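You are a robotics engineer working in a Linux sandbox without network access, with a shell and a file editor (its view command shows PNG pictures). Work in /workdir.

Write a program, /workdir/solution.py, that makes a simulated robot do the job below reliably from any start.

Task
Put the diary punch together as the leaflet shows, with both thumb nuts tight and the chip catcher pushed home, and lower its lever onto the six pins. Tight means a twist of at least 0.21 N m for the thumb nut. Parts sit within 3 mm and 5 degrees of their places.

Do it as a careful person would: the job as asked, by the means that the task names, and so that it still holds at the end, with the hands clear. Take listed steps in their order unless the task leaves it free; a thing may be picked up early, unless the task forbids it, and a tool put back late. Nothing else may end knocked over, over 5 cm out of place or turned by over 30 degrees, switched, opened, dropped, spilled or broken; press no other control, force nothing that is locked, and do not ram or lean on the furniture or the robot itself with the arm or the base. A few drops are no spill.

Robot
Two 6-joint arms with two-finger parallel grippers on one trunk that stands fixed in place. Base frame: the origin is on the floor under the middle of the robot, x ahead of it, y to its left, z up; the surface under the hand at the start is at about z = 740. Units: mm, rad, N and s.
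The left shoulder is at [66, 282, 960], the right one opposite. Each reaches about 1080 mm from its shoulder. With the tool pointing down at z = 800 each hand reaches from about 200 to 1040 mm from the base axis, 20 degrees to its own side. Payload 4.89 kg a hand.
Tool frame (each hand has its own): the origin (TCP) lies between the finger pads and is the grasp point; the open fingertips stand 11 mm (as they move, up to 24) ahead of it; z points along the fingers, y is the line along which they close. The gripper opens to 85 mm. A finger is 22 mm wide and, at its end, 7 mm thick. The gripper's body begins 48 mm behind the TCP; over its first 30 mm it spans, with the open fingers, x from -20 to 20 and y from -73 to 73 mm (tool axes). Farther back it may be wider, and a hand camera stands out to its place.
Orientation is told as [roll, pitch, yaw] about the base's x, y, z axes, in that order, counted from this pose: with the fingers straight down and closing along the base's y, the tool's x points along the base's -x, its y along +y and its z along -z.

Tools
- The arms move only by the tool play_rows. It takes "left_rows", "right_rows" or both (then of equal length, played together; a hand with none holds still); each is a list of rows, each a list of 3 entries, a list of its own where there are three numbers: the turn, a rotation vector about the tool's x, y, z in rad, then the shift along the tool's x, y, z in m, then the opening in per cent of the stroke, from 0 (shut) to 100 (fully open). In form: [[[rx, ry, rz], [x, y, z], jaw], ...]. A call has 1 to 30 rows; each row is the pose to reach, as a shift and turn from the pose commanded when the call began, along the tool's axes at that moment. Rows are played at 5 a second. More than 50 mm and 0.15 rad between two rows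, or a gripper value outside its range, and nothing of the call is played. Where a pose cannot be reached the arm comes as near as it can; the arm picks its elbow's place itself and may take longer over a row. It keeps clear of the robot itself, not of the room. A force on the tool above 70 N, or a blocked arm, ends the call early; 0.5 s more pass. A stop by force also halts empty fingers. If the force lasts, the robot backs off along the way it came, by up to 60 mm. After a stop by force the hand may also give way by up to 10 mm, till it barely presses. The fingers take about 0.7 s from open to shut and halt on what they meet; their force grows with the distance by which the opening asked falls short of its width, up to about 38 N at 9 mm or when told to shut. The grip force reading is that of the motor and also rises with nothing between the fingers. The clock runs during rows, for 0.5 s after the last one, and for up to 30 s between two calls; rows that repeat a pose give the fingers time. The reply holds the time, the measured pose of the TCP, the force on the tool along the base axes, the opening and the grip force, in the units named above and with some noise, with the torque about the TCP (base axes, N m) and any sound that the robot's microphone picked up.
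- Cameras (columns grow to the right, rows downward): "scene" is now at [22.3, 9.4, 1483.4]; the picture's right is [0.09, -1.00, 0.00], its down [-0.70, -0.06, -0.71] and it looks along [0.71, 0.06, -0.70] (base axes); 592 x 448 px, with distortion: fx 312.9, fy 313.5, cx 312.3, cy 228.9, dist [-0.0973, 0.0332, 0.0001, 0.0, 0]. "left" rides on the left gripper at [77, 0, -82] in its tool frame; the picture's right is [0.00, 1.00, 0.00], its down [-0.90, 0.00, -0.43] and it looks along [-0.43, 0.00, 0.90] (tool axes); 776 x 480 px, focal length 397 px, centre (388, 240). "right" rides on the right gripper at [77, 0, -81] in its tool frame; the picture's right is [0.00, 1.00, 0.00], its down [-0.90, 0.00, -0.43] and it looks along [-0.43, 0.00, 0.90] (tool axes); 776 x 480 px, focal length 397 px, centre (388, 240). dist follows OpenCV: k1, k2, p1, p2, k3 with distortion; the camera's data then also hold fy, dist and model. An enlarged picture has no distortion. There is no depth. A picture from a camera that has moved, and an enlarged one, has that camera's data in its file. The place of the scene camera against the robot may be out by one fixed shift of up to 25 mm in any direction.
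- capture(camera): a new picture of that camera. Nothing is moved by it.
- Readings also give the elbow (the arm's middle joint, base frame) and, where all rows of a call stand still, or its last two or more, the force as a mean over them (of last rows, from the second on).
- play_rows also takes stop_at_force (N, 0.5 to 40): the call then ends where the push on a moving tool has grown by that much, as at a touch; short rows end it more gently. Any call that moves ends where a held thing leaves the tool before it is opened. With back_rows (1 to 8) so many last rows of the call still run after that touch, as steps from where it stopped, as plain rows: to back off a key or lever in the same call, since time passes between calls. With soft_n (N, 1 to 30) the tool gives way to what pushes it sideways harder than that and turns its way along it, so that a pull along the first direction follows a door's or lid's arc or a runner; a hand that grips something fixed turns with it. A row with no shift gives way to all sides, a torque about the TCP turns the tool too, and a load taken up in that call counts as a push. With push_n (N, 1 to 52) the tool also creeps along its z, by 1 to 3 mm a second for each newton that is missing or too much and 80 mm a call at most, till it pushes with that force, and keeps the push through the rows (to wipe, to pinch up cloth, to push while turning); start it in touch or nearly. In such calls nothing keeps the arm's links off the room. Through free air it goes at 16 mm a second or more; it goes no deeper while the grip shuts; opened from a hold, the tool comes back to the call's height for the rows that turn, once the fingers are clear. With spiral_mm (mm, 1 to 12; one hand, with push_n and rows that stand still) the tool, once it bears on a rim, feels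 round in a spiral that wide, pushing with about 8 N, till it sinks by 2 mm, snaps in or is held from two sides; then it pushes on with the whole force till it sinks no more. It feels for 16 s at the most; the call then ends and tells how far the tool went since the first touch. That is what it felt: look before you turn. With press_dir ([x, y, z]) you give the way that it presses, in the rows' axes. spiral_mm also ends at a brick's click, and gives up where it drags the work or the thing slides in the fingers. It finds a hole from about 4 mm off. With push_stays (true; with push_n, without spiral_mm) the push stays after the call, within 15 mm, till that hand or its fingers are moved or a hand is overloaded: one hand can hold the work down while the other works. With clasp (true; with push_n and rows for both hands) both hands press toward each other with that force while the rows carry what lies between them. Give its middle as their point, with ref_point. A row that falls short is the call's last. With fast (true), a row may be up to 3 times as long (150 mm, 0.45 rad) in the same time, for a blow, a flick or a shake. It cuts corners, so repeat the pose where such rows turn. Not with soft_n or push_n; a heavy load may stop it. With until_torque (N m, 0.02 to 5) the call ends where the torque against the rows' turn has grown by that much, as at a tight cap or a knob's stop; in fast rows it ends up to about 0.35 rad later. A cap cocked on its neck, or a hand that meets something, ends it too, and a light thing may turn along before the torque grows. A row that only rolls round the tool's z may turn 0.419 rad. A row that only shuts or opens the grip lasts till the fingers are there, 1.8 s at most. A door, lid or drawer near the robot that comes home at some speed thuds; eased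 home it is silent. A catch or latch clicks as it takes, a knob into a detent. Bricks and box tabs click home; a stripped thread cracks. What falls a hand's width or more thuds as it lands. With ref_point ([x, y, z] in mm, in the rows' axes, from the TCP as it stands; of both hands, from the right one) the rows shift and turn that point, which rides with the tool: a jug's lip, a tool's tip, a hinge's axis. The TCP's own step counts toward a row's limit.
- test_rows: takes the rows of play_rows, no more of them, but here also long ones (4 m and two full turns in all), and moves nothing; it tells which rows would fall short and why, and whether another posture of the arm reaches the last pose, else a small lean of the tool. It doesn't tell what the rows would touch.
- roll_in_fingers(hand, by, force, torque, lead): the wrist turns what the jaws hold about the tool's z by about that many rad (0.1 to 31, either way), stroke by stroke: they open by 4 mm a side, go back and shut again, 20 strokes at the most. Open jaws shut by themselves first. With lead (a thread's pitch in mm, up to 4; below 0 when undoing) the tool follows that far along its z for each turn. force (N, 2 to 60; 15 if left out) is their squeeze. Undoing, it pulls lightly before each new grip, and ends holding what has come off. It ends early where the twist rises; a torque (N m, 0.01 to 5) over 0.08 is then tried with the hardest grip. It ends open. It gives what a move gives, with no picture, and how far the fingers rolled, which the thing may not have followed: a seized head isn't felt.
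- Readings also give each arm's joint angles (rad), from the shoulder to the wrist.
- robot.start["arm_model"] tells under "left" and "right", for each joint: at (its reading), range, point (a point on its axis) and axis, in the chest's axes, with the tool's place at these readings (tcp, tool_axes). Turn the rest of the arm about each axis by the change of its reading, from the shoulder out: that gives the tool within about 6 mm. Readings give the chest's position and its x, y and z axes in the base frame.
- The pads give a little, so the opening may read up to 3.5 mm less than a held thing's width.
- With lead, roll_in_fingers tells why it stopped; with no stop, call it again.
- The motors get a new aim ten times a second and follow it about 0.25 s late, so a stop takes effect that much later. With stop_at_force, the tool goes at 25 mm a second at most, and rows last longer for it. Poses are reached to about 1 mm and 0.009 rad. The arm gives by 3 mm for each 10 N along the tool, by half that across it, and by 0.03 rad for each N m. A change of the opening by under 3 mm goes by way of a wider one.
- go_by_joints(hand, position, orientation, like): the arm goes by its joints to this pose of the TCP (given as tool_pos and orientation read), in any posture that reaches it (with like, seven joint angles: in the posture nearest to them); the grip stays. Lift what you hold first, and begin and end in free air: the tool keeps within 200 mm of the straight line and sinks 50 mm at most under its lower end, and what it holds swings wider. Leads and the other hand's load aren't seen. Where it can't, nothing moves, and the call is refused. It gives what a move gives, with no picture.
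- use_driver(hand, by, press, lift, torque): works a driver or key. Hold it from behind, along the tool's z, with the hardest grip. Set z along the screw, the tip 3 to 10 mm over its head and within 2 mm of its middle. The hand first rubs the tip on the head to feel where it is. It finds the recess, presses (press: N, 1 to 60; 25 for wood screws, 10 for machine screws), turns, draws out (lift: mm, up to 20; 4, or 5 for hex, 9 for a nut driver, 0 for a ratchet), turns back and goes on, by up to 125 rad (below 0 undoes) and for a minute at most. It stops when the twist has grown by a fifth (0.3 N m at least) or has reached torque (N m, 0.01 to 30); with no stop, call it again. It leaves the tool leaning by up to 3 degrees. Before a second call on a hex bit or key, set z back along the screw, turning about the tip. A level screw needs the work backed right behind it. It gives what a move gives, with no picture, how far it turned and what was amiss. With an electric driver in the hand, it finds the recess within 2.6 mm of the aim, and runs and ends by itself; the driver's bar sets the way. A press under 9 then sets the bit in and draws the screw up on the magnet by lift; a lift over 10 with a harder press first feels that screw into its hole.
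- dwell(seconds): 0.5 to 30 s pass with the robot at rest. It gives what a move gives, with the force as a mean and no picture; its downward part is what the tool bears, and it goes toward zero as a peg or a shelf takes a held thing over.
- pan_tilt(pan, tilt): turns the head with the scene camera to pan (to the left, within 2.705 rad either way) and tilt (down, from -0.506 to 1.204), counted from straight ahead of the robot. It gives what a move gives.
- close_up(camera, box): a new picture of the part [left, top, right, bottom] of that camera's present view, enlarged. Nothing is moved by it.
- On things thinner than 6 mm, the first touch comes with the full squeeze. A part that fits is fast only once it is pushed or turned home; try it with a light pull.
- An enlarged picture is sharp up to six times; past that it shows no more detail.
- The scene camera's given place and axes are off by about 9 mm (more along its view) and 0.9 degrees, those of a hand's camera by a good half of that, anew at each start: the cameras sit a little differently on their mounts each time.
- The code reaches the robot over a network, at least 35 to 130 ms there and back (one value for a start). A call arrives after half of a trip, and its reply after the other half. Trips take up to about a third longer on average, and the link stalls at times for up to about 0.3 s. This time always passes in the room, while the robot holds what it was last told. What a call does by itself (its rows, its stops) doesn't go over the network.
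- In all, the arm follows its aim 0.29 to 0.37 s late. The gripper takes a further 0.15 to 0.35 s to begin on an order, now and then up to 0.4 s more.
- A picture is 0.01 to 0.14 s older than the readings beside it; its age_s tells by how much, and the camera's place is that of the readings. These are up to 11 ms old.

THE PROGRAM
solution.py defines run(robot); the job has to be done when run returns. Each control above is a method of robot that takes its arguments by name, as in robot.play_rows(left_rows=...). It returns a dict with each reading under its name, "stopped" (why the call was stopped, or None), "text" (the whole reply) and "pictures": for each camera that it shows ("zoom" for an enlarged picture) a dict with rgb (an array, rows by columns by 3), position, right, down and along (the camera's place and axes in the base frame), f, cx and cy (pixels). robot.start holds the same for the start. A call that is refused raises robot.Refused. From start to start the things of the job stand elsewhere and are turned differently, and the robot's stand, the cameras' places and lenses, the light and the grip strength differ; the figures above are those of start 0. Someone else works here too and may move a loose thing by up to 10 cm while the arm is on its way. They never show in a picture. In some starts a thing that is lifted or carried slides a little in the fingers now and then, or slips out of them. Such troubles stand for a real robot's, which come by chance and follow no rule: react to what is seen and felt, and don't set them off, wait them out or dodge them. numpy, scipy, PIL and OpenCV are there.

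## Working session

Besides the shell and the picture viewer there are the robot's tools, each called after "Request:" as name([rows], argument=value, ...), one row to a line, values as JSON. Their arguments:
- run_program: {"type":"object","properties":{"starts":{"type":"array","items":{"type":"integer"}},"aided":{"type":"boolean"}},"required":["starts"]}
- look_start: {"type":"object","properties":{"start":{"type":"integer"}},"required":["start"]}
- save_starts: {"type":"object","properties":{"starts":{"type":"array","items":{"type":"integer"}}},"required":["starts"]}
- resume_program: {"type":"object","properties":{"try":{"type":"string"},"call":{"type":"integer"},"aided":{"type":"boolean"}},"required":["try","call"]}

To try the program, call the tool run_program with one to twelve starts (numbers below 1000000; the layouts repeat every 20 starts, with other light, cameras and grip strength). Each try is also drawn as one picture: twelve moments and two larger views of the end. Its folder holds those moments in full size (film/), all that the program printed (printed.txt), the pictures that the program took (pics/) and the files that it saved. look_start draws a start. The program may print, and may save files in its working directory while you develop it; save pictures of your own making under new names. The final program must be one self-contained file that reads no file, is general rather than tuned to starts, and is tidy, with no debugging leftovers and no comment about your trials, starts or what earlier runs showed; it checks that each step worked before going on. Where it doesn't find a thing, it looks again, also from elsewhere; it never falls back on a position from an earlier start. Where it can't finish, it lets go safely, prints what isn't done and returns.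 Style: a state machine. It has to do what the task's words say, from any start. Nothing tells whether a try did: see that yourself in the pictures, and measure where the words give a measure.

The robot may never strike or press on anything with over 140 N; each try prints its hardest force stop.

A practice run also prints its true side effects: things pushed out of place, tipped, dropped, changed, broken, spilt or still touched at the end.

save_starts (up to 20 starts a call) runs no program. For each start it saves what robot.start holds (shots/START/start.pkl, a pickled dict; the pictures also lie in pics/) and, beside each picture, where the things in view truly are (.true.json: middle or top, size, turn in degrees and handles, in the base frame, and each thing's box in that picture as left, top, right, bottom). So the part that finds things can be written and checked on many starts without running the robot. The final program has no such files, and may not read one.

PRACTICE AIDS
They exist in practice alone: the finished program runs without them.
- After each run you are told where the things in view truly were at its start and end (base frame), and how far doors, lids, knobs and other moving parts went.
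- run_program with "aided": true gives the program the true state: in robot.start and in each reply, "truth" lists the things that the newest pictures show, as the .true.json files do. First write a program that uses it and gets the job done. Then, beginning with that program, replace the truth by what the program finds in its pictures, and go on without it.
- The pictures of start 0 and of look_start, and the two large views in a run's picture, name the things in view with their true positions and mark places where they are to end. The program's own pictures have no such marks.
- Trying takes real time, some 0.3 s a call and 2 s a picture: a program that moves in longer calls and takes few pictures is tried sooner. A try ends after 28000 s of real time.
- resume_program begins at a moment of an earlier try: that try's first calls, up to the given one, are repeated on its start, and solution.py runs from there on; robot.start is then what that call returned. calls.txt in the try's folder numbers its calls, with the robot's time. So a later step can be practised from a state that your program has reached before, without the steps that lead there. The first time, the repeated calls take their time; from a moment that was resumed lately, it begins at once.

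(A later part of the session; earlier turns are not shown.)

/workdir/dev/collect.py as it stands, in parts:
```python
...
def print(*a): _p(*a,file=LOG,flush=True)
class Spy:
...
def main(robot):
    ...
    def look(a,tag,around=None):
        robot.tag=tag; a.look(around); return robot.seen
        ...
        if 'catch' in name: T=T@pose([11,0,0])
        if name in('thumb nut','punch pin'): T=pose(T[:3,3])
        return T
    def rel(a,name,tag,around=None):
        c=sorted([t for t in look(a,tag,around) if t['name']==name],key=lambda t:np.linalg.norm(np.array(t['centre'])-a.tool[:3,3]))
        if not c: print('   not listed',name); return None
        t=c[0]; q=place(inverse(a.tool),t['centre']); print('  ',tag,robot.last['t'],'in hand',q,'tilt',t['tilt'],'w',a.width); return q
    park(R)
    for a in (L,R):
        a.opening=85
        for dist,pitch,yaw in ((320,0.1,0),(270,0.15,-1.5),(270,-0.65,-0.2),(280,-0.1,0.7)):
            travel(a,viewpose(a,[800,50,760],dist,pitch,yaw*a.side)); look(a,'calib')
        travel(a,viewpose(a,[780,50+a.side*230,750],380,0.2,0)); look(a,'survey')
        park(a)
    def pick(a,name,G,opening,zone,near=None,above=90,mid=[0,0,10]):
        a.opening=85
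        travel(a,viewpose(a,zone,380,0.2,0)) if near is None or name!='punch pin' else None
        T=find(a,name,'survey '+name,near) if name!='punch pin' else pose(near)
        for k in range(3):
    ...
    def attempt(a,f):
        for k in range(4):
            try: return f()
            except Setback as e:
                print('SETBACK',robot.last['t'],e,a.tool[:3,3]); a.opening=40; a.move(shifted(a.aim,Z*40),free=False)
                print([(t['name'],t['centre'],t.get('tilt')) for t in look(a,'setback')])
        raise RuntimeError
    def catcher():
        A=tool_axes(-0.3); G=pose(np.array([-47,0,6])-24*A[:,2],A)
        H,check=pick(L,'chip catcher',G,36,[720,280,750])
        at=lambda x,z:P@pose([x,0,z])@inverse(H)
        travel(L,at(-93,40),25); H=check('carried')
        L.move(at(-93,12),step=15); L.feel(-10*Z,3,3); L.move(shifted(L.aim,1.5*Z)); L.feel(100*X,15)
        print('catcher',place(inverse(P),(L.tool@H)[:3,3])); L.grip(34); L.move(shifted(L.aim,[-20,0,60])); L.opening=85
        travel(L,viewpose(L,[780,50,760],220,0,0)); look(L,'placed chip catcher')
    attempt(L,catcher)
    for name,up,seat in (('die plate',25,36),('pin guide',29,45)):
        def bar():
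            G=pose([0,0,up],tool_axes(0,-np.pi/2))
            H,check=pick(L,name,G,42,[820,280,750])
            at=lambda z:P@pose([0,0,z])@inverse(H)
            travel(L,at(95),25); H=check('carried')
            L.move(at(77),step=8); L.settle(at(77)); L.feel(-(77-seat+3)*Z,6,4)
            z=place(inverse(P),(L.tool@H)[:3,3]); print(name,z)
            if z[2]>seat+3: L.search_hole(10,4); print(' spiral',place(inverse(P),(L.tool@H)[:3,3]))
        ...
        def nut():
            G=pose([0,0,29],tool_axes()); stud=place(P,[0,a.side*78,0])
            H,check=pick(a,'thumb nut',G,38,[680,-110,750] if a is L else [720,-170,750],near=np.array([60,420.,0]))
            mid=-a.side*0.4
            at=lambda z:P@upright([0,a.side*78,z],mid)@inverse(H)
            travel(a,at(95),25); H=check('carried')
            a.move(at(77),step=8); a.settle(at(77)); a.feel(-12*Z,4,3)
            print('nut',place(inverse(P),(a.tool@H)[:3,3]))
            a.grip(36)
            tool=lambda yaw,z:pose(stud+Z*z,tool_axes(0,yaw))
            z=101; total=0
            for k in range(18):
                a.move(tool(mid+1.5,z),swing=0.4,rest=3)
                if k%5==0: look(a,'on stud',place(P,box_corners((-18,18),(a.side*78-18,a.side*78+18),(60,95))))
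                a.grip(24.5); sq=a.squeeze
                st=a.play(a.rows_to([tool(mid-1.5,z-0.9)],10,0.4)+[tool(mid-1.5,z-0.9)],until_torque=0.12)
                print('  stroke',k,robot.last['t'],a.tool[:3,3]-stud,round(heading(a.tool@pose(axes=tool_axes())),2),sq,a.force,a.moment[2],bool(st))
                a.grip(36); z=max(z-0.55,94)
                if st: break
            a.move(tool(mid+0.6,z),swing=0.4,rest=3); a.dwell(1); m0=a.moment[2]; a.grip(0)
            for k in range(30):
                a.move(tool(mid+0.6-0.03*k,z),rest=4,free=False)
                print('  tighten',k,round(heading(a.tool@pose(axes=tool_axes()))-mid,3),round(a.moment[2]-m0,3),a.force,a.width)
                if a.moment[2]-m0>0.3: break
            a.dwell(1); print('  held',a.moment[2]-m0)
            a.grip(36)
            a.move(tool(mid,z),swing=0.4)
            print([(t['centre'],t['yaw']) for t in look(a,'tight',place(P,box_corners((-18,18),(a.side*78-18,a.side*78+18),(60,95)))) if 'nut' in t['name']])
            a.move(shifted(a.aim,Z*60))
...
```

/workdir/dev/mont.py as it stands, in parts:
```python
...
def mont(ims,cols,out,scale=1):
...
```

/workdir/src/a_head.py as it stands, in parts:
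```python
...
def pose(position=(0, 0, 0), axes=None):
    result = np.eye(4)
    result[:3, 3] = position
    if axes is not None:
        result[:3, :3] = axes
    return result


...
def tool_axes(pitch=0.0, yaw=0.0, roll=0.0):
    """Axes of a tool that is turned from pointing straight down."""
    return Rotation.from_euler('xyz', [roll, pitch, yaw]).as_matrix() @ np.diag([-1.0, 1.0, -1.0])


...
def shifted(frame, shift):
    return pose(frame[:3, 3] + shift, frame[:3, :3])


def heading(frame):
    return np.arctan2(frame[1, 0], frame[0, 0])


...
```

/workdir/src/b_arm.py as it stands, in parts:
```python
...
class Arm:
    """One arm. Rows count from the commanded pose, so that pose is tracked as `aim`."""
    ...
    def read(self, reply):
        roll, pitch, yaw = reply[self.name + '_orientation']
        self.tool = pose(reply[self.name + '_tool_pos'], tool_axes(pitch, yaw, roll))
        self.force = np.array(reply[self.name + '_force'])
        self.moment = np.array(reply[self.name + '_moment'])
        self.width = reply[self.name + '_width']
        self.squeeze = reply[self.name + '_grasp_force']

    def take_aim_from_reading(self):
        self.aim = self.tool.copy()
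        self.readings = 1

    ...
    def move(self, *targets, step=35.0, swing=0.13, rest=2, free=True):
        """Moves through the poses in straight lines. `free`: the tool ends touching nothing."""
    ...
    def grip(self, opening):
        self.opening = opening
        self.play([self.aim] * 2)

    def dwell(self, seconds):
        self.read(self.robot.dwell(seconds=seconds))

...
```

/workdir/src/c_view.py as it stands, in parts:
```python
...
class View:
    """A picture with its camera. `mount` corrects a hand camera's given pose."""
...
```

```bash
cd /workdir; mkdir -p data; for d in runs/01[5-8]_*; do cp -r $d data/; done; du -sh data; grep -v "in hand\|stroke\|tighten" data/*/log.txt | cut -c6-200 | sed 's/log.txt//'
```

```text
129M	data
015_start2/:catcher [-7.7  0.1  6.3]
015_start2/:die plate [-0.3  0.6 36. ]
015_start2/:pin guide [-0.8  0.2 44.8]
015_start2/:nut [ 0.4 77.6 72.6]
015_start2/:   stop: 288.1 stopped in row 9 (left hand): the torque grew by the amount asked; the commanded pose is now the measured one
015_start2/:  held 0.13
015_start2/:[([815.0, 128.0, 814.0], -128.0), ([791.0, -255.0, 749.0], -90.0)]
015_start2/:SETBACK 346.7 bump [ 790.4 -254.9  781.7]
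015_start2/:[('chip catcher', [796.0, 50.0, 756.0], 0), ('die plate', [815.0, 50.0, 780.0], 0), ('pin guide', [814.0, 50.0, 795.0], 0), ('punch pin', [810.0, -130.0, 768.0], 0), ('punch pi
015_start2/:SETBACK 358.9 bump [ 790.6 -254.4  781.8]
015_start2/:[('chip catcher', [796.0, 50.0, 756.0], 0), ('die plate', [815.0, 50.0, 780.0], 0), ('pin guide', [814.0, 50.0, 795.0], 0), ('punch pin', [810.0, -130.0, 768.0], 0), ('punch pi
015_start2/:SETBACK 371.1 bump [ 791.  -254.5  781.6]
015_start2/:[('chip catcher', [796.0, 50.0, 756.0], 0), ('die plate', [815.0, 50.0, 780.0], 0), ('pin guide', [814.0, 50.0, 795.0], 0), ('punch pin', [810.0, -130.0, 768.0], 0), ('punch pi
015_start2/:SETBACK 383.9 bump [ 790.7 -254.2  781.8]
015_start2/:[('chip catcher', [796.0, 50.0, 756.0], 0), ('die plate', [815.0, 50.0, 780.0], 0), ('pin guide', [814.0, 50.0, 795.0], 0), ('punch pin', [810.0, -130.0, 768.0], 0), ('punch pi
015_start3/:catcher [-8.3  0.5  6.3]
015_start3/:die plate [ 0.2  0.2 35.9]
015_start3/:pin guide [-0.1  0.6 45.1]
015_start3/:nut [ 0.4 77.4 72.3]
015_start3/:   stop: 272.8 stopped in row 7 (left hand): the torque grew by the amount asked; the commanded pose is now the measured one
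015_start3/:  held 0.19
015_start3/:[([815.0, 128.0, 814.0], -137.0), ([788.0, -261.0, 749.0], -58.0)]
015_start3/:SETBACK 338.9 bump [ 788.3 -260.5  775.7]
015_start3/:[('chip catcher', [796.0, 51.0, 756.0], 0), ('die plate', [815.0, 50.0, 780.0], 0), ('pin guide', [815.0, 50.0, 795.0], 0), ('punch pin', [810.0, -130.0, 768.0], 0), ('punch pi
015_start3/:SETBACK 351.3 bump [ 788.2 -260.7  775.7]
015_start3/:[('chip catcher', [796.0, 51.0, 756.0], 0), ('die plate', [815.0, 50.0, 780.0], 0), ('pin guide', [815.0, 50.0, 795.0], 0), ('punch pin', [810.0, -130.0, 768.0], 0), ('punch pi
015_start3/:SETBACK 364.0 bump [ 788.  -261.6  775.6]
015_start3/:[('chip catcher', [796.0, 51.0, 756.0], 0), ('die plate', [815.0, 50.0, 780.0], 0), ('pin guide', [815.0, 50.0, 795.0], 0), ('punch pin', [810.0, -130.0, 768.0], 0), ('punch pi
015_start3/:SETBACK 376.7 bump [ 787.6 -261.9  775.6]
015_start3/:[('chip catcher', [796.0, 51.0, 756.0], 0), ('die plate', [815.0, 50.0, 780.0], 0), ('pin guide', [815.0, 50.0, 795.0], 0), ('punch pin', [810.0, -130.0, 768.0], 0), ('punch pi
015_start4/:catcher [-7.8  0.1  5.9]
015_start4/:die plate [-0.6  0.  36.3]
015_start4/:pin guide [ 0.5 -0.1 45. ]
015_start4/:nut [ 0.1 77.8 72.4]
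015_start4/:   stop: 293.8 stopped in row 9 (left hand): the torque grew by the amount asked; the commanded pose is now the measured one
015_start4/:  held 0.25
015_start4/:[([815.0, 128.0, 814.0], -133.0), ([662.0, -169.0, 749.0], -123.0)]
015_start4/:nut [  0.2 -77.8  71.9]
015_start4/:   stop: 491.6 stopped in row 8 (right hand): the torque grew by the amount asked; the commanded pose is now the measured one
015_start4/:  held 0.27
015_start4/:[([815.0, 128.0, 814.0], -133.0), ([815.0, -28.0, 814.0], -126.0)]
015_start4/:pin [ 0.1 -0.2 49. ]
015_start4/:pin [ 0.4  0.  48.9]
015_start4/:pin [ 0.4  0.  48.9]
015_start4/:pin [-0.1 -0.1 48.7]
015_start4/:pin [ 0.2 -0.2 48.9]
015_start4/:pin [ 0.3  0.4 49. ]
015_start4/:lever feel False
015_start4/:lever None [-0.4 -0.5 -0.7]
015_start4/:lever None [ 0.7  0.7 -1.5]
015_start4/:lever stopped in row 14 (left hand): the force on the tool changed by as much as was asked; the commanded pose now lies on the row's line, as far along as the tool got [-1.  -0
015_start5/:catcher [-7.8 -1.1  7.4]
015_start5/:die plate [ 0.4  0.4 36. ]
015_start5/:pin guide [ 0.5  0.1 45.1]
015_start5/:nut [-1.  78.2 72.3]
015_start5/:   stop: 279.7 stopped in row 7 (left hand): the torque grew by the amount asked; the commanded pose is now the measured one
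015_start5/:  held 0.060000000000000005
015_start5/:[([815.0, 128.0, 814.0], -152.0), ([646.0, -184.0, 749.0], -97.0)]
015_start5/:nut [ -0.  -78.3  72.8]
015_start5/:   stop: 476.4 stopped in row 8 (right hand): the torque grew by the amount asked; the commanded pose is now the measured one
015_start5/:  held 0.09999999999999999
015_start5/:[([815.0, 128.0, 814.0], -152.0), ([815.0, -28.0, 814.0], -96.0)]
015_start5/:pin [-0.7  0.2 64.7]
015_start5/:   stop: 537.4 stopped in row 2 (right hand): it sank and bears again, or is held from two sides; the commanded pose is now t
015_start5/: spiral [ 0.  -1.7 48.2]
015_start5/:pin [-0.1  1.  58.3]
015_start5/: spiral [ 1.1  1.5 47.1]
015_start5/:pin [ 0.5  0.3 49. ]
015_start5/:pin [ 0.3  0.4 58. ]
015_start5/: spiral [ 0.4  2.3 47.9]
015_start5/:pin [-0.2  0.2 63.4]
015_start5/:   stop: 677.5 stopped in row 2 (right hand): it sank and bears again, or is held from two sides; the commanded pose is now t
015_start5/: spiral [ 0.2  0.5 48.9]
015_start5/:pin [-0.1  0.1 62.9]
015_start5/:   stop: 705.9 stopped in row 2 (right hand): it sank and bears again, or is held from two sides; the commanded pose is now t
015_start5/: spiral [ 0.9  1.6 48.8]
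015_start5/:lever feel False
015_start5/:lever None [ 0.1  0.  -0.5]
015_start5/:lever None [-0.9  2.3 -2.2]
015_start5/:lever stopped in row 12 (left hand): the force on the tool changed by as much as was asked; the commanded pose now lies on the row's line, as far along as the tool got [-0.1 -1
```

```bash
cd /workdir; for s in 2 4 5; do echo == $s; grep "tighten\|held\|stroke 1[1-9]" data/015_start$s/log.txt | cut -c1-100; done; grep -n -A3 -B3 "play_rows" runs/015_start5/calls.txt | sed -n 150,156p | cut -c1-300
```

```text
== 2
  stroke 11 280.1 [-0.3 -1.  95.7] -1.9 14.1 [-0.6 -3.1  2. ] 0.04 False
  stroke 12 288.1 [ 0.1 -0.1 93.9] -1.49 11.2 [ 0.7 -1.6  0.6] -0.17 True
  tighten 0 0.602 -0.04 [ 0.3 -0.5  2.3] 27.1
  tighten 1 0.576 0.03 [ 1.3 -2.5  1.6] 27.1
  tighten 2 0.543 -0.04 [-1.4 -0.4  4.3] 26.7
  tighten 3 0.515 0.05 [-0.1 -2.1  3.6] 26.7
  tighten 4 0.482 -0.05 [ 3.5 -2.8  1.7] 26.7
  tighten 5 0.454 -0.01 [ 1.6 -1.9  1.7] 26.7
  tighten 6 0.429 0.08 [ 1.7 -4.6 -0.4] 25.9
  tighten 7 0.397 0.13 [ 0.3 -2.7  2.3] 25.9
  tighten 8 0.37 0.17 [ 5.  -5.3  0.2] 25.9
  tighten 9 0.335 0.12 [-0.2 -5.1  0. ] 25.9
  tighten 10 0.307 0.13 [ 5.  -4.8 -0.3] 25.6
  tighten 11 0.276 0.22 [-0.3 -3.8  1.3] 26.1
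  tighten 12 0.246 0.09 [ 3.1 -4.7  0.7] 26.1
  tighten 13 0.219 0.18 [ 2.8 -4.  -1. ] 26.1
  tighten 14 0.187 0.16 [ 1.7 -5.4  0. ] 26.1
  tighten 15 0.157 0.16 [-0.3 -5.5  2. ] 26.1
  tighten 16 0.129 0.19 [-1.4 -1.9  1.5] 26.1
  tighten 17 0.102 0.35 [ 0.3  1.1 -0.6] 26.1
  held 0.13
== 4
  stroke 11 285.0 [ 0.  -0.2 94.2] -1.9 7.6 [-0.9 -0.2 -0.6] -0.01 False
  stroke 12 293.8 [ 0.   0.  94.1] -1.72 8.1 [0.  0.7 0.4] -0.04 True
  tighten 0 0.604 0.0 [-1.3  0.4  1.9] 27.3
  tighten 1 0.576 -0.04 [0.1 0.2 0.5] 27.3
  tighten 2 0.543 -0.04 [-0.4 -0.4  0.3] 26.6
  tighten 3 0.515 -0.03 [ 0.4 -0.5  0.9] 26.6
  tighten 4 0.482 -0.06 [0. 0. 0.] 26.7
  tighten 5 0.458 0.07 [ 1.5 -1.   0. ] 26.1
  tighten 6 0.421 0.05 [ 1.6  0.7 -0.4] 26.1
  tighten 7 0.397 0.05 [-0.6 -1.  -0.1] 26.1
  tighten 8 0.363 0.01 [ 1.9 -0.6  0.3] 26.1
  tighten 9 0.337 -0.01 [ 1.1 -0.5  0.2] 26.1
  tighten 10 0.304 0.0 [ 1.  -1.6  0. ] 25.5
  tighten 11 0.28 0.13 [ 0.6  1.3 -0.8] 26.0
  tighten 12 0.248 0.17 [-1.4  1.4  1.2] 26.0
  tighten 13 0.217 0.14 [-1.1 -0.8 -0.3] 26.0
  tighten 14 0.185 0.18 [-0.6 -0.6  0.4] 26.0
  tighten 15 0.159 0.17 [-1.2 -1.7  0. ] 26.0
  tighten 16 0.129 0.3 [1.2 1.6 0.1] 26.0
  tighten 17 0.1 0.26 [0.5 2.1 0.2] 26.0
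  tighten 18 0.072 0.24 [-0.1 -0.8  0.5] 26.0
  tighten 19 0.044 0.28 [0.4 0.  0.2] 26.4
  tighten 20 0.014 0.29 [-0.2  0.8 -0.8] 26.4
  tighten 21 -0.017 0.31 [0.2 0.5 0.1] 26.4
  held 0.25
  stroke 11 482.8 [ 0.   0.1 94.7] -1.1 5.4 [0.  0.  0.2] -0.01 False
  stroke 12 491.6 [ 0.1  0.1 94.1] -0.83 7.4 [ 0.5 -0.5 -1. ] -0.03 True
  tighten 0 0.602 -0.07 [ 0.9 -0.5  0. ] 26.6
  tighten 1 0.577 0.04 [ 1.5 -0.4  1.6] 26.2
  tighten 2 0.543 0.0 [-1.6  0.6  3.2] 26.2
  tighten 3 0.516 0.09 [ 1.8  0.1 -0.4] 26.2
  tighten 4 0.483 0.09 [-1.1  0.2  0.6] 26.2
  tighten 5 0.459 0.1 [ 1.5 -0.7 -0.2] 26.2
  tighten 6 0.424 0.17 [-2.5  0.2  0.2] 26.2
  tighten 7 0.399 0.03 [ 0.4 -0.6  0.2] 26.2
  tighten 8 0.366 0.05 [ 2.5 -1.5 -0.4] 25.5
  tighten 9 0.335 0.09 [ 1.8 -2.3  0.1] 25.8
  tighten 10 0.309 0.13 [ 0.6 -2.1 -0.3] 25.8
  tighten 11 0.277 0.11 [-0.8  0.   1.9] 25.8
  tighten 12 0.248 0.08 [ 1.  -1.9  0.3] 25.8
  tighten 13 0.218 0.11 [-0.2 -0.5  0.2] 25.8
  tighten 14 0.188 0.26 [ 0.4  1.7 -0.9] 25.8
  tighten 15 0.16 0.17 [-1.  -1.2 -0.3] 25.8
  tighten 16 0.13 0.2 [-0.5 -1.8  1.5] 26.3
  tighten 17 0.104 0.37 [0.6 0.4 0.2] 26.3
  held 0.27
== 5
  stroke 11 272.0 [-0.2 -0.8 94.4] -1.91 7.8 [-3.4 -0.2  0.6] 0.0 False
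  stroke 12 279.7 [-0.2 -0.1 93.6] -0.8 9.9 [-1.   0.7 -0.8] -0.03 True
  tighten 0 0.609 -0.01 [-4.1  0.1  0.2] 28.1
  tighten 1 0.58 0.08 [-2.9  1.7 -0.9] 28.1
  tighten 2 0.545 0.04 [-3.5  0.4  1.5] 28.1
  tighten 3 0.517 0.06 [-3.6 -0.1  1. ] 28.1
  tighten 4 0.486 0.09 [-3.   1.2  0.3] 28.1
  tighten 5 0.458 0.06 [-3.9  1.3  0.8] 28.1
  tighten 6 0.43 0.06 [ 0.3  0.2 -2.9] 28.1
  tighten 7 0.395 0.06 [-3.2  0.5 -2. ] 28.1
  tighten 8 0.369 0.03 [-3.3  0.2 -2.3] 28.1
  tighten 9 0.335 0.07 [ 0.  -3.2 -3.7] 28.1
  tighten 10 0.311 0.08 [ 0.1 -3.  -0.6] 28.1
  tighten 11 0.276 0.1 [ 0.4 -0.8 -3.6] 28.1
  tighten 12 0.25 0.11 [ 0.   0.8 -2.7] 28.1
  tighten 13 0.217 0.09 [-0.3 -1.6 -2.8] 28.1
  tighten 14 0.192 0.19 [-3.9 -0.6 -2.5] 28.1
  tighten 15 0.157 0.17 [-0.1  1.5 -2.2] 28.1
  tighten 16 0.129 0.15 [-0.2 -1.6 -1.2] 28.1
  tighten 17 0.097 0.2 [ 1.1  1.  -0.3] 28.1
  tighten 18 0.072 0.15 [-1.2 -1.7 -0.5] 28.1
  tighten 19 0.04 0.17 [-0.2  4.  -0.2] 28.1
  tighten 20 0.011 0.05 [-0.9 -0.8  0. ] 28.1
  tighten 21 -0.024 0.16 [-0.1 -2.2 -0.8] 27.5
  tighten 22 -0.052 0.04 [-1.1  3.6 -1.1] 27.5
  tighten 23 -0.083 0.08 [-0.5  4.2  0.5] 27.5
  tighten 24 -0.113 0.08 [ 0.9  2.8 -1.2] 27.0
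  tighten 25 -0.146 0.04 [-0.3 -1.2 -0.9] 27.0
  tighten 26 -0.178 -0.02 [-0.3 -2.5 -0.2] 26.7
  tighten 27 -0.207 -0.11 [-0.7 -1.9 -0.2] 26.7
  tighten 28 -0.24 -0.24 [ 0.8 -1.7  0.1] 26.6
  tighten 29 -0.268 0.11 [0.4 1.2 0.9] 25.9
  held 0.060000000000000005
  stroke 11 468.6 [ 0.3 -1.1 95.4] -1.11 10.6 [ 2.7 -0.7  1.5] 0.0 False
  stroke 12 476.4 [-0.2 -0.1 93.9] -0.26 9.3 [-0.3  0.1  0.4] -0.09 True
  tighten 0 0.626 0.08 [ 3.1  0.9 -0.5] 27.8
  tighten 1 0.595 0.06 [ 5.8  1.2 -0.2] 27.8
  tighten 2 0.565 0.17 [-1.1  4.1 -0.6] 27.8
  tighten 3 0.534 0.12 [0.3 1.3 0.2] 27.8
  tighten 4 0.504 0.18 [-0.1  4.6  1.1] 27.8
  tighten 5 0.472 0.11 [5.  4.6 0.4] 27.8
  tighten 6 0.446 0.31 [-1.3  5.1  2.4] 27.8
  held 0.09999999999999999
   stop: 537.4 stopped in row 2 (right hand): it sank and bears again, or is held from two sides; th
   stop: 677.5 stopped in row 2 (right hand): it sank and bears again, or is held from two sides; th
   stop: 705.9 stopped in row 2 (right hand): it sank and bears again, or is held from two sides; th
150:150 277.8 s play_rows
151:151 279.7 s play_rows
152:152 281.1 s play_rows
153:153 283.0 s play_rows
154-154 284.5 s dwell
155:155 286.0 s play_rows
156:156 287.6 s play_rows
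```

```bash
cd /workdir; grep -h -i "roll" runs/00[7-9]*/printed.txt runs/01[0-2]*/printed.txt | cut -c1-420 | head -12; grep -n "roll_in" runs/0*/calls.txt | head; python3 - <<'E'
import pickle
m=pickle.load(open('/workdir/data/015_start5/meta.pkl','rb'))
print(len(m),[x['tag'] for x in m][:70])
print(m[25]['read'].keys())
print([t for t in m[28]['truth'] if 'nut' in t['name']])
E
ls data/015_start5/pics | head -8; ls data/015_start5/pics | wc -l
```

```text
l roll t 158.8 p [814.7 127.9 839. ] err  [0.016, 0.003, -2.796] F [-0.2 -0.3  0.5] M [0.03, -0.02, 0.01] w 40.7 0.0 fingers rolled: 18.5 | strokes: 7
l roll t 225.0 p [816.1 127.8 836.5] err  [0.007, -0.003, -2.8] F [-0.5  0.4 -0.2] M [0.02, 0.01, -0.01] w 39.8 0.0 fingers rolled: 15.708 | strokes: 6
l roll t 262.4 p [814.9 127.7 836.8] err  [-0.004, -0.002, 0.251] F [ 0.1 -0.8 -0.7] M [0.04, 0.02, -0.02] w 38.9 0.0 fingers rolled: 4.189 | strokes: 4 | stopped: the twist at the wrist rose to the torque asked for
r roll t 286.1 p [815.3 -27.6 837. ] err  [0.0, 0.0, 0.0] F [-0.8 -0.1 -0.3] M [0.01, -0.01, -0.01] w 0.0 31.1 fingers rolled: 0.0 | strokes: 0 | stopped: the jaws are shut, and hold nothing
r roll t 288.4 p [815.3 -27.6 837. ] err  [0.0, 0.0, 0.0] F [-0.9 -0.3  0.2] M [0.0, -0.03, -0.01] w 0.0 29.8 fingers rolled: 0.0 | strokes: 0 | stopped: the jaws are shut, and hold nothing
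r roll t 290.8 p [815.3 -27.6 837. ] err  [0.0, 0.0, 0.0] F [ 0.4  0.  -0.3] M [0.01, 0.01, -0.02] w 0.0 30.9 fingers rolled: 0.0 | strokes: 0 | stopped: the jaws are shut, and hold nothing
r roll t 334.2 p [813.8 -27.6 846. ] err  [0.0, 0.009, 2.199] F [ 0.6  0.  -0.5] M [-0.01, -0.02, -0.01] w 0.0 28.8 fingers rolled: 0.0 | strokes: 0 | stopped: the jaws are shut, and hold nothing
r roll t 336.5 p [813.8 -27.6 845.9] err  [0.0, 0.009, 2.199] F [0.3 0.3 0.2] M [-0.02, 0.0, -0.02] w 0.0 28.5 fingers rolled: 0.0 | strokes: 0 | stopped: the jaws are shut, and hold nothing
r roll t 338.7 p [813.8 -27.6 846. ] err  [0.0, 0.009, 2.199] F [0.6 0.1 0.7] M [-0.02, 0.03, 0.01] w 0.0 28.1 fingers rolled: 0.0 | strokes: 0 | stopped: the jaws are shut, and hold nothing
r roll t 341.0 p [813.8 -27.6 846. ] err  [0.0, 0.009, 2.199] F [0.2 0.  0. ] M [0.02, -0.01, 0.01] w 0.0 29.2 fingers rolled: 0.0 | strokes: 0 | stopped: the jaws are shut, and hold nothing
r roll t 343.3 p [813.8 -27.6 846. ] err  [0.0, 0.009, 2.199] F [-0.2  0.3  0.1] M [0.0, -0.02, -0.01] w 0.0 28.2 fingers rolled: 0.0 | strokes: 0 | stopped: the jaws are shut, and hold nothing
r roll t 345.5 p [813.8 -27.6 846. ] err  [0.0, 0.009, 2.199] F [0.  1.1 0.5] M [0.02, -0.01, 0.01] w 0.0 28.2 fingers rolled: 0.0 | strokes: 0 | stopped: the jaws are shut, and hold nothing
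runs/007_start0/calls.txt:79:79 158.8 s roll_in_fingers
runs/007_start0/calls.txt:82:82 225.0 s roll_in_fingers
runs/007_start0/calls.txt:85:85 262.4 s roll_in_fingers
runs/007_start0/calls.txt:105:105 286.1 s roll_in_fingers
runs/007_start0/calls.txt:108:108 288.4 s roll_in_fingers
runs/007_start0/calls.txt:111:111 290.8 s roll_in_fingers
runs/008_start0/calls.txt:79:79 160.4 s roll_in_fingers
runs/008_start0/calls.txt:82:82 226.2 s roll_in_fingers
runs/008_start0/calls.txt:85:85 263.0 s roll_in_fingers
runs/008_start0/calls.txt:105:105 304.0 s roll_in_fingers
72 ['calib', 'calib', 'calib', 'calib', 'survey', 'calib', 'calib', 'calib', 'calib', 'survey', 'survey chip catcher', 'near chip catcher', 'gripped chip catcher', 'carried chip catcher', 'placed chip catcher', 'survey die plate', 'near die plate', 'gripped die plate', 'carried die plate', 'placed die plate', 'survey pin guide', 'near pin guide', 'gripped pin guide', 'carried pin guide', 'placed pin guide', 'survey thumb nut', 'near thumb nut', 'gripped thumb nut', 'carried thumb nut', 'on stud', 'on stud', 'on stud', 'tight', 'survey thumb nut', 'near thumb nut', 'gripped thumb nut', 'carried thumb nut', 'on stud', 'on stud', 'on stud', 'tight', 'survey pins', 'near punch pin', 'gripped punch pin', 'carried punch pin', 'placed pin', 'near punch pin', 'gripped punch pin', 'carried punch pin', 'placed pin', 'near punch pin', 'gripped punch pin', 'carried punch pin', 'placed pin', 'near punch pin', 'gripped punch pin', 'carried punch pin', 'placed pin', 'near punch pin', 'gripped punch pin', 'carried punch pin', 'placed pin', 'near punch pin', 'gripped punch pin', 'carried punch pin', 'placed pin', 'all pins', 'lever', 'lever near', 'lever caged']
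dict_keys(['stopped', 't', 'left_tool_pos', 'left_orientation', 'left_force', 'left_mean force', 'left_moment', 'left_width', 'left_grasp_force', 'left_joint angles', 'left_elbow', 'right_tool_pos', 'right_orientation', 'right_force', 'right_mean force', 'right_moment', 'right_width', 'right_grasp_force', 'right_joint angles', 'right_elbow', "left joints allow a turn about the tool's z of", 'chest position', 'chest axes', 'head pan, tilt'])
[{'name': 'thumb nut', 'centre': [814.0, 128.0, 845.0], 'size': [28.0, 28.0, 18.0], 'yaw': -145.0, 'tilt': 0, 'foot_top_z': [836.0, 854.0]}, {'name': 'thumb nut', 'centre': [646.0, -184.0, 749.0], 'size': [28.0, 28.0, 18.0], 'yaw': -97.0, 'tilt': 0, 'foot_top_z': [740.0, 758.0]}]
000_left.json
000_left.png
000_right.json
000_right.png
000_scene.json
000_scene.png
004_left.json
004_left.png
150
```

```bash
cd /workdir; cat > dev/exp.py <<'E'

np.set_printoptions(suppress=True,precision=2)
def run(robot):
    a=Arm(robot,'left'); stud=np.array([815,128,740.]); mid=-0.4
    tool=lambda yaw:pose(stud+Z*94,tool_axes(0,yaw))
    def nut():
        r=robot.capture(camera='left')
        return [(t['yaw'],t['centre'][2]) for t in r['truth'] if 'nut' in t['name'] and t['centre'][2]>790]
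    def mom(n=4):
        v=[]
        for k in range(n): a.dwell(0.5); v.append(a.moment[2])
        return np.array(v)
    a.grip(36); a.move(tool(mid+1.0),swing=0.4,rest=3); print('free',mom(),nut())
    a.grip(0); print('gripped',a.width,a.squeeze,mom(),nut())
    for k in range(1,22):
        a.move(tool(mid+1.0-0.1*k),swing=0.04,rest=1,free=False); m=a.moment[2]
        print(round(np.degrees(0.1*k)),a.width,m,mom(),nut())
    a.grip(36); print(nut())
E
cat src/a_head.py src/b_arm.py src/c_view.py dev/exp.py > solution.py
```

```text
(no output)
```

Request:
resume_program(try="015_start5", call=151, aided=true)

```text
start 5: the program crashed; ended at 276 s after 0 calls; force stops 0; side effects: none; picture: runs/016_start5/film.png
truly, at the start (base frame, mm): chip catcher middle [677.0, 245.0, 750.0], turned -86.0 degrees; die plate middle [890.0, 290.0, 756.0], turned -90.0 degrees; pin guide middle [808.0, 337.0, 750.0], turned -86.0 degrees; punch pin middle [810.0, -130.0, 768.0], turned -90.0 degrees; punch pin middle [810.0, -170.0, 768.0], turned -90.0 degrees; punch pin middle [810.0, -210.0, 768.0], turned -90.0 degrees; punch pin middle [860.0, -130.0, 768.0], turned -90.0 degrees; punch pin middle [860.0, -170.0, 768.0], turned -90.0 degrees; punch pin middle [860.0, -210.0, 768.0], turned -90.0 degrees; thumb nut middle [644.0, -25.0, 749.0], turned -123.0 degrees; thumb nut middle [646.0, -184.0, 749.0], turned -97.0 degrees
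truly, at the end (base frame, mm): chip catcher middle [796.0, 49.0, 756.0], turned -90.0 degrees; die plate middle [816.0, 50.0, 780.0], turned -90.0 degrees; pin guide middle [808.0, 337.0, 750.0], turned -86.0 degrees; punch pin middle [810.0, -130.0, 768.0], turned -90.0 degrees; punch pin middle [810.0, -170.0, 768.0], turned -90.0 degrees; punch pin middle [810.0, -210.0, 768.0], turned -90.0 degrees; punch pin middle [860.0, -170.0, 768.0], turned -90.0 degrees; punch pin middle [860.0, -210.0, 768.0], turned -90.0 degrees; thumb nut middle [644.0, -25.0, 749.0], turned -123.0 degrees; thumb nut middle [646.0, -184.0, 749.0], turned -97.0 degrees; diary punch lever middle [940.0, 50.0, 927.0], turned to 125.0 degrees (shut 0.0, open 125.0); leaflet middle [1083.0, -153.0, 873.0], turned -91.0 degrees
truly, parts that move: diary punch lever turns from 0 (shut) to 125 (open) degrees: 125 at the start, 125 to 125 on the way, 125 at the end
Traceback (most recent call last):
  File "solution.py", line 357, in run
    a=Arm(robot,'left'); stud=np.array([815,128,740.]); mid=-0.4
  File "solution.py", line 134, in __init__
    self.lens = robot.start['pictures'][name]
                ~~~~~~~~~~~~~~~~~~~~~~~^^^^^^
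KeyError: 'left'
```

```bash
cd /workdir; python3 - <<'E'
s=open('dev/collect.py').read()
s=s.replace("    for a in (L,R):\n        a.opening=85\n","    for a in ():\n        a.opening=85\n").replace("    attempt(L,catcher)\n","")
a=s.index("            a.move(tool(mid+0.6,z),swing=0.4,rest=3); a.dwell(1)")
s=s[:a]+"""            def nt():
                return [(t['yaw'],t['centre'][2]) for t in look(a,'x') if 'nut' in t['name'] and t['centre'][2]>790 and abs(t['centre'][1]-stud[1])<9]
            def mom(n=4):
                v=[]
                for k in range(n): a.dwell(0.5); v.append(a.moment[2])
                return v
            if a is R:
                a.move(tool(mid,z),swing=0.4,rest=3); print('free',mom(),nt())
                for k in range(3):
                    t0=robot.last['t']
                    r=robot.roll_in_fingers(hand='right',by=0.8,force=15,torque=0.3); a.read(r); a.take_aim_from_reading(); a.opening=a.width
                    print('ROLL',r['t']-t0,heading(a.tool@pose(axes=tool_axes()))-mid,[l for l in r['text'].split('\\n') if 'roll' in l or 'stop' in l or 'strokes' in l],nt())
                    a.move(tool(mid,z),swing=0.4,rest=3)
            a.move(tool(mid+1.0,z),swing=0.4,rest=3); print('free',mom(),nt())
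            a.grip(0); print('gripped',a.width,a.squeeze,mom(),nt())
            for k in range(1,22):
                a.move(tool(mid+1.0-0.1*k,z),swing=0.04,rest=0,free=False); m=a.moment[2]
                print('T',round(np.degrees(0.1*k)),a.width,m,mom(3),nt())
            a.grip(36); print(nt())
            a.move(tool(mid,z),swing=0.4)
            a.move(shifted(a.aim,Z*60))
        attempt(a,nut)
"""
open('dev/exp.py','w').write(s)
E
cat src/a_head.py src/b_arm.py src/c_view.py dev/exp.py > solution.py; python3 -m py_compile solution.py
```

```text
(no output)
```

Request:
run_program(starts=[5], aided=true)

```text
start 5: the program ran to its end; ended at 636 s after 454 calls; force stops 0; side effects: none; picture: runs/017_start5/film.png
truly, at the start (base frame, mm): chip catcher middle [677.0, 245.0, 750.0], turned -86.0 degrees; die plate middle [890.0, 290.0, 756.0], turned -90.0 degrees; pin guide middle [808.0, 337.0, 750.0], turned -86.0 degrees; punch pin middle [810.0, -130.0, 768.0], turned -90.0 degrees; punch pin middle [810.0, -170.0, 768.0], turned -90.0 degrees; punch pin middle [810.0, -210.0, 768.0], turned -90.0 degrees; punch pin middle [860.0, -130.0, 768.0], turned -90.0 degrees; punch pin middle [860.0, -170.0, 768.0], turned -90.0 degrees; punch pin middle [860.0, -210.0, 768.0], turned -90.0 degrees; thumb nut middle [644.0, -25.0, 749.0], turned -123.0 degrees; thumb nut middle [646.0, -184.0, 749.0], turned -97.0 degrees
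truly, at the end (base frame, mm): chip catcher middle [677.0, 245.0, 750.0], turned -86.0 degrees; die plate middle [815.0, 50.0, 780.0], turned -90.0 degrees; pin guide middle [815.0, 50.0, 795.0], turned -90.0 degrees; punch pin middle [810.0, -130.0, 768.0], turned -90.0 degrees; punch pin middle [810.0, -170.0, 768.0], turned -90.0 degrees; punch pin middle [810.0, -210.0, 768.0], turned -90.0 degrees; punch pin middle [860.0, -130.0, 768.0], turned -90.0 degrees; punch pin middle [860.0, -170.0, 768.0], turned -90.0 degrees; punch pin middle [860.0, -210.0, 768.0], turned -90.0 degrees; thumb nut middle [815.0, 128.0, 814.0], turned 174.0 degrees; thumb nut middle [815.0, -28.0, 814.0], turned -121.0 degrees; diary punch lever middle [940.0, 50.0, 927.0], turned to 125.0 degrees (shut 0.0, open 125.0); leaflet middle [1083.0, -153.0, 873.0], turned -91.0 degrees
truly, parts that move: diary punch lever turns from 0 (shut) to 125 (open) degrees: 125 at the start, 125 to 125 on the way, 125 at the end
```

```bash
cd /workdir; grep -v "in hand\|stroke [0-9] " runs/017*/log.txt | sed 's/np.float64//g' | cut -c1-200
```

```text
die plate [ 0.4  0.3 35.9]
SETBACK 51.2 bump [807.8 336.6 782.1]
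[('chip catcher', [677.0, 245.0, 750.0], 0), ('die plate', [815.0, 50.0, 780.0], 0), ('pin guide', [832.0, 252.0, 750.0], 0), ('punch pin', [810.0, -130.0, 768.0], 0), ('punch pin', [810.0, -170.0, 76
pin guide [ 0.1  0.5 45. ]
nut [ 0.3 77.6 72.1]
  stroke 10 208.2 [ 0.  -0.5 94.3] -1.91 5.0 [-3.1  0.9 -0.3] 0.03 False
  stroke 11 216.6 [ 0.1 -0.8 94.3] -1.91 8.5 [ 1.1 -3.4  2.3] 0.03 False
   stop: 224.4 stopped in row 8 (left hand): the torque grew by the amount asked; the commanded pose is now the measured one
  stroke 12 224.4 [-0.2  0.1 94.1] -1.1 9.9 [0.3 0.5 0.2] 0.02 True
free [(-0.02), (0.02), (-0.01), (0.0)] [(-132.0, 814.0)]
gripped 27.2 40.2 [(-0.03), (-0.06), (-0.01), (-0.04)] [(-132.0, 814.0)]
T 6 27.2 0.11 [(0.0), (0.01), (-0.04)] [(-138.0, 814.0)]
T 11 27.2 0.07 [(0.06), (-0.01), (-0.03)] [(-141.0, 814.0)]
T 17 26.1 0.08 [(0.04), (-0.03), (-0.03)] [(-142.0, 814.0)]
T 23 26.1 0.11 [(0.06), (0.0), (-0.02)] [(-147.0, 814.0)]
T 29 26.1 0.19 [(0.11), (0.12), (0.04)] [(-152.0, 814.0)]
T 34 26.1 0.27 [(0.12), (0.06), (0.04)] [(-157.0, 814.0)]
T 40 26.1 0.38 [(0.12), (0.02), (-0.01)] [(-162.0, 814.0)]
T 46 26.1 0.29 [(0.17), (0.06), (0.1)] [(-167.0, 814.0)]
T 52 26.1 0.52 [(0.22), (0.19), (0.08)] [(-172.0, 814.0)]
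T 57 26.1 0.62 [(0.36), (0.19), (0.29)] [(-177.0, 814.0)]
T 63 26.4 0.69 [(0.42), (0.24), (0.4)] [(178.0, 814.0)]
T 69 26.9 0.62 [(0.32), (0.33), (0.25)] [(176.0, 814.0)]
T 74 27.4 0.49 [(0.43), (0.31), (0.23)] [(175.0, 814.0)]
T 80 27.7 0.41 [(0.39), (0.29), (0.13)] [(175.0, 814.0)]
T 86 27.9 0.27 [(0.09), (0.08), (-0.01)] [(175.0, 814.0)]
T 92 27.4 0.28 [(0.08), (-0.01), (-0.02)] [(175.0, 814.0)]
T 97 27.0 0.1 [(0.04), (-0.11), (-0.11)] [(175.0, 814.0)]
T 103 26.7 -0.02 [(-0.18), (-0.21), (-0.16)] [(175.0, 814.0)]
T 109 26.0 0.4 [(0.24), (0.28), (0.14)] [(175.0, 814.0)]
T 115 27.0 0.68 [(0.47), (0.29), (0.3)] [(174.0, 814.0)]
T 120 27.4 0.39 [(0.25), (0.26), (0.22)] [(174.0, 814.0)]
[(174.0, 814.0)]
nut [ -0.2 -78.4  72.8]
  stroke 10 456.4 [-0.5  0.1 95. ] -1.1 12.8 [0.7 3.  0. ] 0.04 False
  stroke 11 464.8 [-0.4  0.  94.5] -1.11 11.3 [3.9 1.3 4.2] -0.01 False
   stop: 473.1 stopped in row 8 (right hand): the torque grew by the amount asked; the commanded pose is now the measured one
  stroke 12 473.1 [ 0.  -0.3 93.9] -0.32 4.3 [-0.6 -1.7  0.2] 0.02 True
free [(-0.06), (-0.01), (-0.03), (-0.02)] [(-84.0, 814.0)]
   stop: 493.9 the twist at the wrist rose to the torque asked for
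ROLL 13.5 -0.271 ['fingers rolled: 0.14', 'strokes: 2', 'stopped: the twist at the wrist rose to the torque asked for'] [(-106.0, 814.0)]
   stop: 508.8 the twist at the wrist rose to the torque asked for
ROLL 13.300000000000011 -0.28800000000000003 ['fingers rolled: 0.262', 'strokes: 2', 'stopped: the twist at the wrist rose to the torque asked for'] [(-107.0, 814.0)]
   stop: 524.0 the twist at the wrist rose to the torque asked for
ROLL 13.699999999999989 -0.30700000000000005 ['fingers rolled: 0.262', 'strokes: 2', 'stopped: the twist at the wrist rose to the torque asked for'] [(-108.0, 814.0)]
free [(0.01), (0.01), (-0.04), (0.02)] [(-108.0, 814.0)]
gripped 27.5 40.8 [(0.11), (0.04), (0.03), (0.19)] [(-108.0, 814.0)]
T 6 28.0 0.45 [(0.25), (0.19), (0.23)] [(-109.0, 814.0)]
T 11 28.0 0.33 [(0.09), (0.12), (0.05)] [(-109.0, 814.0)]
T 17 27.6 0.15 [(0.07), (-0.06), (-0.06)] [(-109.0, 814.0)]
T 23 27.3 0.07 [(-0.08), (-0.03), (-0.1)] [(-109.0, 814.0)]
T 29 26.4 -0.05 [(-0.11), (-0.19), (-0.06)] [(-109.0, 814.0)]
T 34 26.0 0.56 [(0.22), (0.16), (0.21)] [(-109.0, 814.0)]
T 40 26.4 0.77 [(0.28), (0.33), (0.16)] [(-114.0, 814.0)]
T 46 26.4 0.75 [(0.43), (0.32), (0.43)] [(-118.0, 814.0)]
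T 52 27.1 0.47 [(0.4), (0.22), (0.28)] [(-119.0, 814.0)]
T 57 27.9 0.48 [(0.16), (0.35), (0.12)] [(-119.0, 814.0)]
T 63 28.1 0.28 [(0.32), (0.08), (0.12)] [(-119.0, 814.0)]
T 69 28.1 0.26 [(-0.01), (0.03), (0.02)] [(-119.0, 814.0)]
T 74 27.4 0.2 [(-0.05), (-0.19), (0.0)] [(-119.0, 814.0)]
T 80 26.9 0.01 [(0.03), (-0.21), (-0.2)] [(-119.0, 814.0)]
T 86 25.7 0.32 [(0.14), (0.09), (0.05)] [(-119.0, 814.0)]
T 92 26.4 0.63 [(0.48), (0.39), (0.3)] [(-120.0, 814.0)]
T 97 27.3 0.59 [(0.42), (0.24), (0.24)] [(-120.0, 814.0)]
T 103 27.5 0.56 [(0.15), (0.18), (0.23)] [(-121.0, 814.0)]
T 109 28.0 0.31 [(0.3), (0.25), (0.16)] [(-121.0, 814.0)]
T 115 28.0 0.3 [(0.04), (0.05), (0.11)] [(-121.0, 814.0)]
T 120 27.7 0.14 [(-0.09), (-0.04), (-0.16)] [(-121.0, 814.0)]
[(-121.0, 814.0)]
```

```bash
cd /workdir; cp -r runs/017_start5 data/; cat dev/mont.py; cat > dev/load.py <<'E'
import pickle,glob,os,sys,json,time,numpy as np
from PIL import Image
sys.path.insert(0,'/workdir/dev')
from mont import mont
for f in sorted(glob.glob('/workdir/src/[a-e]_*.py')): exec(compile(open(f).read(),f,'exec'))
np.set_printoptions(suppress=True,precision=2,linewidth=160)
class FakeArm:
    def __init__(s,name,read,mount):
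        s.name=name; s.mount=mount
        r,p,y=read[name+'_orientation']; s.tool=pose(read[name+'_tool_pos'],tool_axes(p,y,r)); s.width=read[name+'_width']
def shots(run,tags=None,mounts=None):
    d=run if os.path.isdir(run) else glob.glob('/workdir/data/*'+run+'*')[0]
    meta=pickle.load(open(d+'/meta.pkl','rb'))
    files=[f for f in sorted(glob.glob(d+'/pics/*.png')) if not os.path.basename(f).startswith('000_')]
    if mounts is None and os.path.exists(d+'/mounts.pkl'): mounts=pickle.load(open(d+'/mounts.pkl','rb'))
    out=[]
    for i,(m,f) in enumerate(zip(meta,files)):
        if tags and not any(m['tag'].startswith(t) for t in tags): continue
        p=dict(m['pic']); p['rgb']=np.array(Image.open(f).convert('RGB'))
        arm=None if m['cam']=='scene' else FakeArm(m['cam'],m['read'],(mounts or {}).get(m['cam'],np.zeros(6)))
        v=View(p,arm); v.tag=m['tag']; v.truth=m['truth']; v.arm=arm; v.cam=m['cam']; v.i=i; v.run=os.path.basename(d); v.picture=p
        out.append(v)
    return out
RUNS=sorted(glob.glob('/workdir/data/*'))
def u8(a): return np.clip(a,0,255).astype(np.uint8)
E
python3 - <<'E'
exec(open('/workdir/dev/load.py').read())
vs=shots('015_start4')
print(len(vs),len(glob.glob('/workdir/data/015_start4/pics/*.png')))
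mont([u8(v.rgb) for v in vs[:12]],3,'/tmp/m.png',0.65)
E
```

```text
import pickle,sys,cv2,numpy as np
def mont(ims,cols,out,scale=1):
    ims=list(ims)
    h=max(i.shape[0] for i in ims); w=max(i.shape[1] for i in ims)
    ims=[cv2.copyMakeBorder(i,0,h-i.shape[0],0,w-i.shape[1],0) for i in ims]
    while len(ims)%cols: ims.append(ims[0]*0)
    m=np.vstack([np.hstack(ims[i:i+cols]) for i in range(0,len(ims),cols)])
    if scale!=1: m=cv2.resize(m,None,fx=scale,fy=scale,interpolation=cv2.INTER_AREA)
    cv2.imwrite(out,m)
72 75
```

View /tmp/m.png

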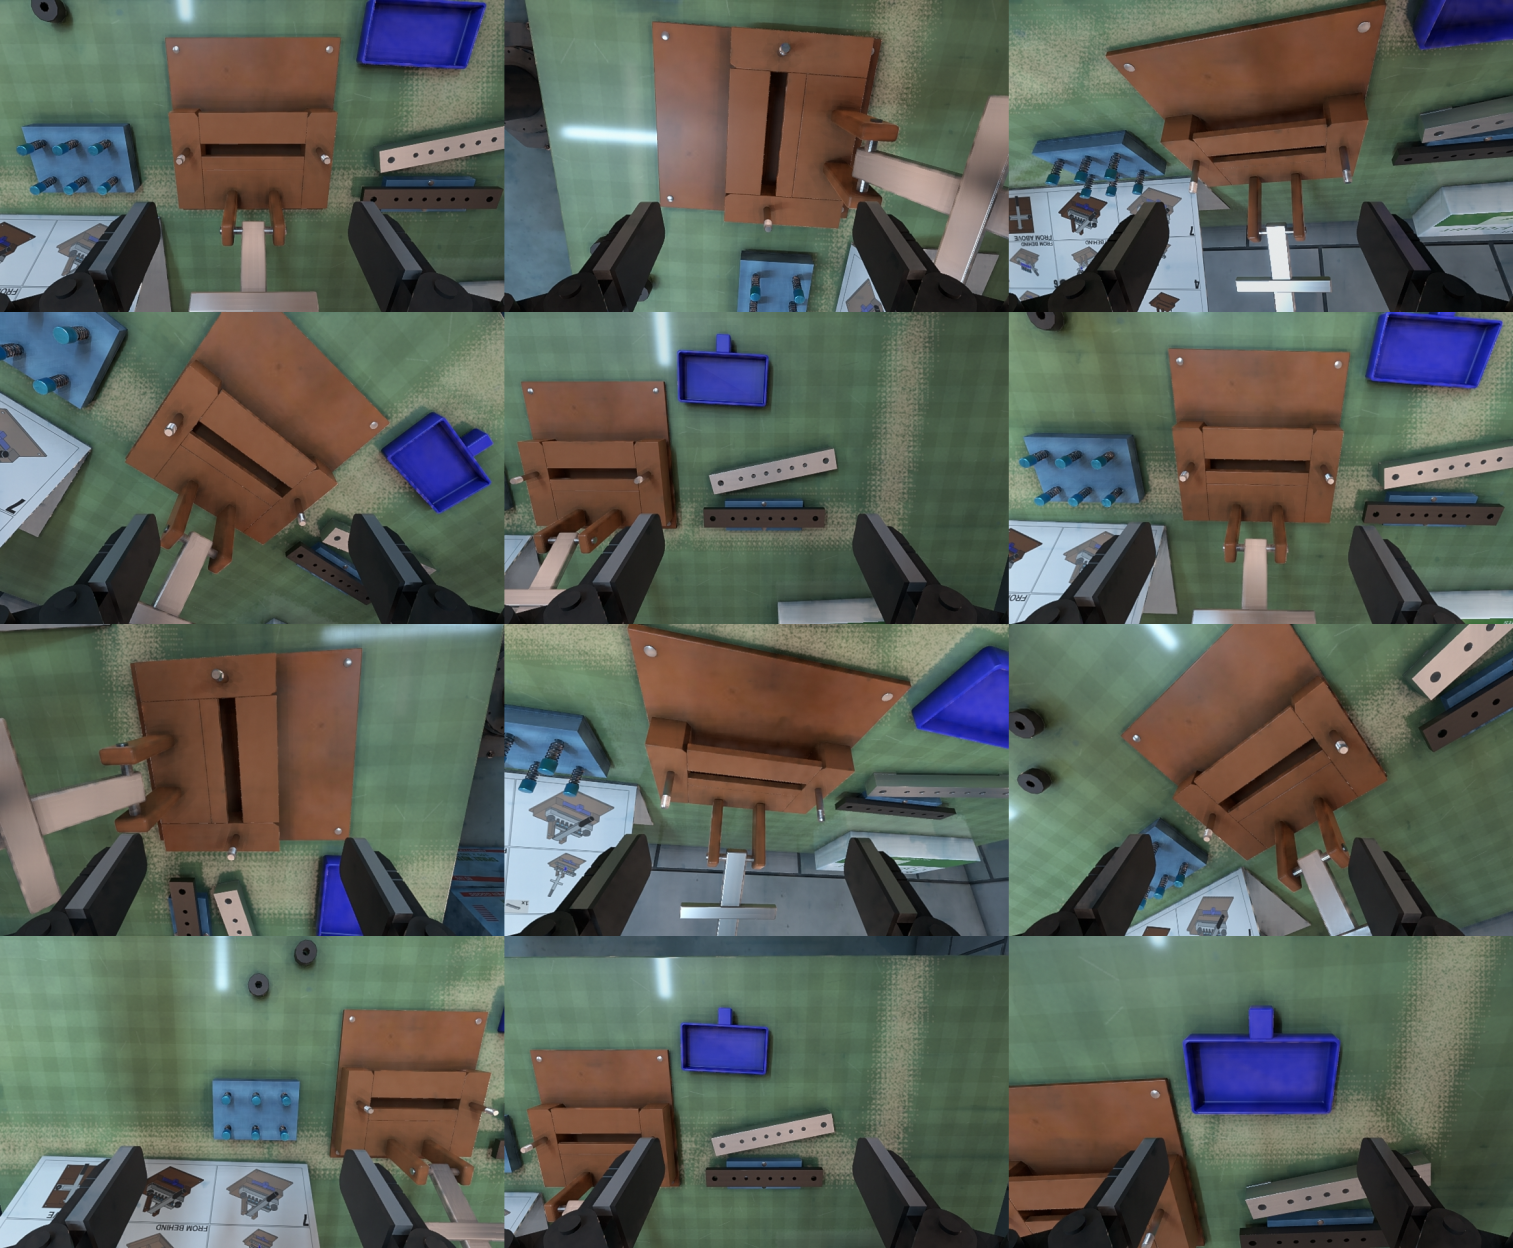

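```bash
cd /workdir; cat >> dev/load.py <<'E'
def show(ims,cols,scale=1,out='/tmp/m.png'): mont([np.ascontiguousarray(u8(i)[...,::-1]) for i in ims],cols,out,scale)
E
python3 - <<'E'
exec(open('/workdir/dev/load.py').read())
vs=shots('015_start5')
show([vs[i].rgb for i in (13,14,16,18,21,23,24,26,28,32,41,42,44,48,56,68)],4,0.55)
E
```

```text
(no output)
```

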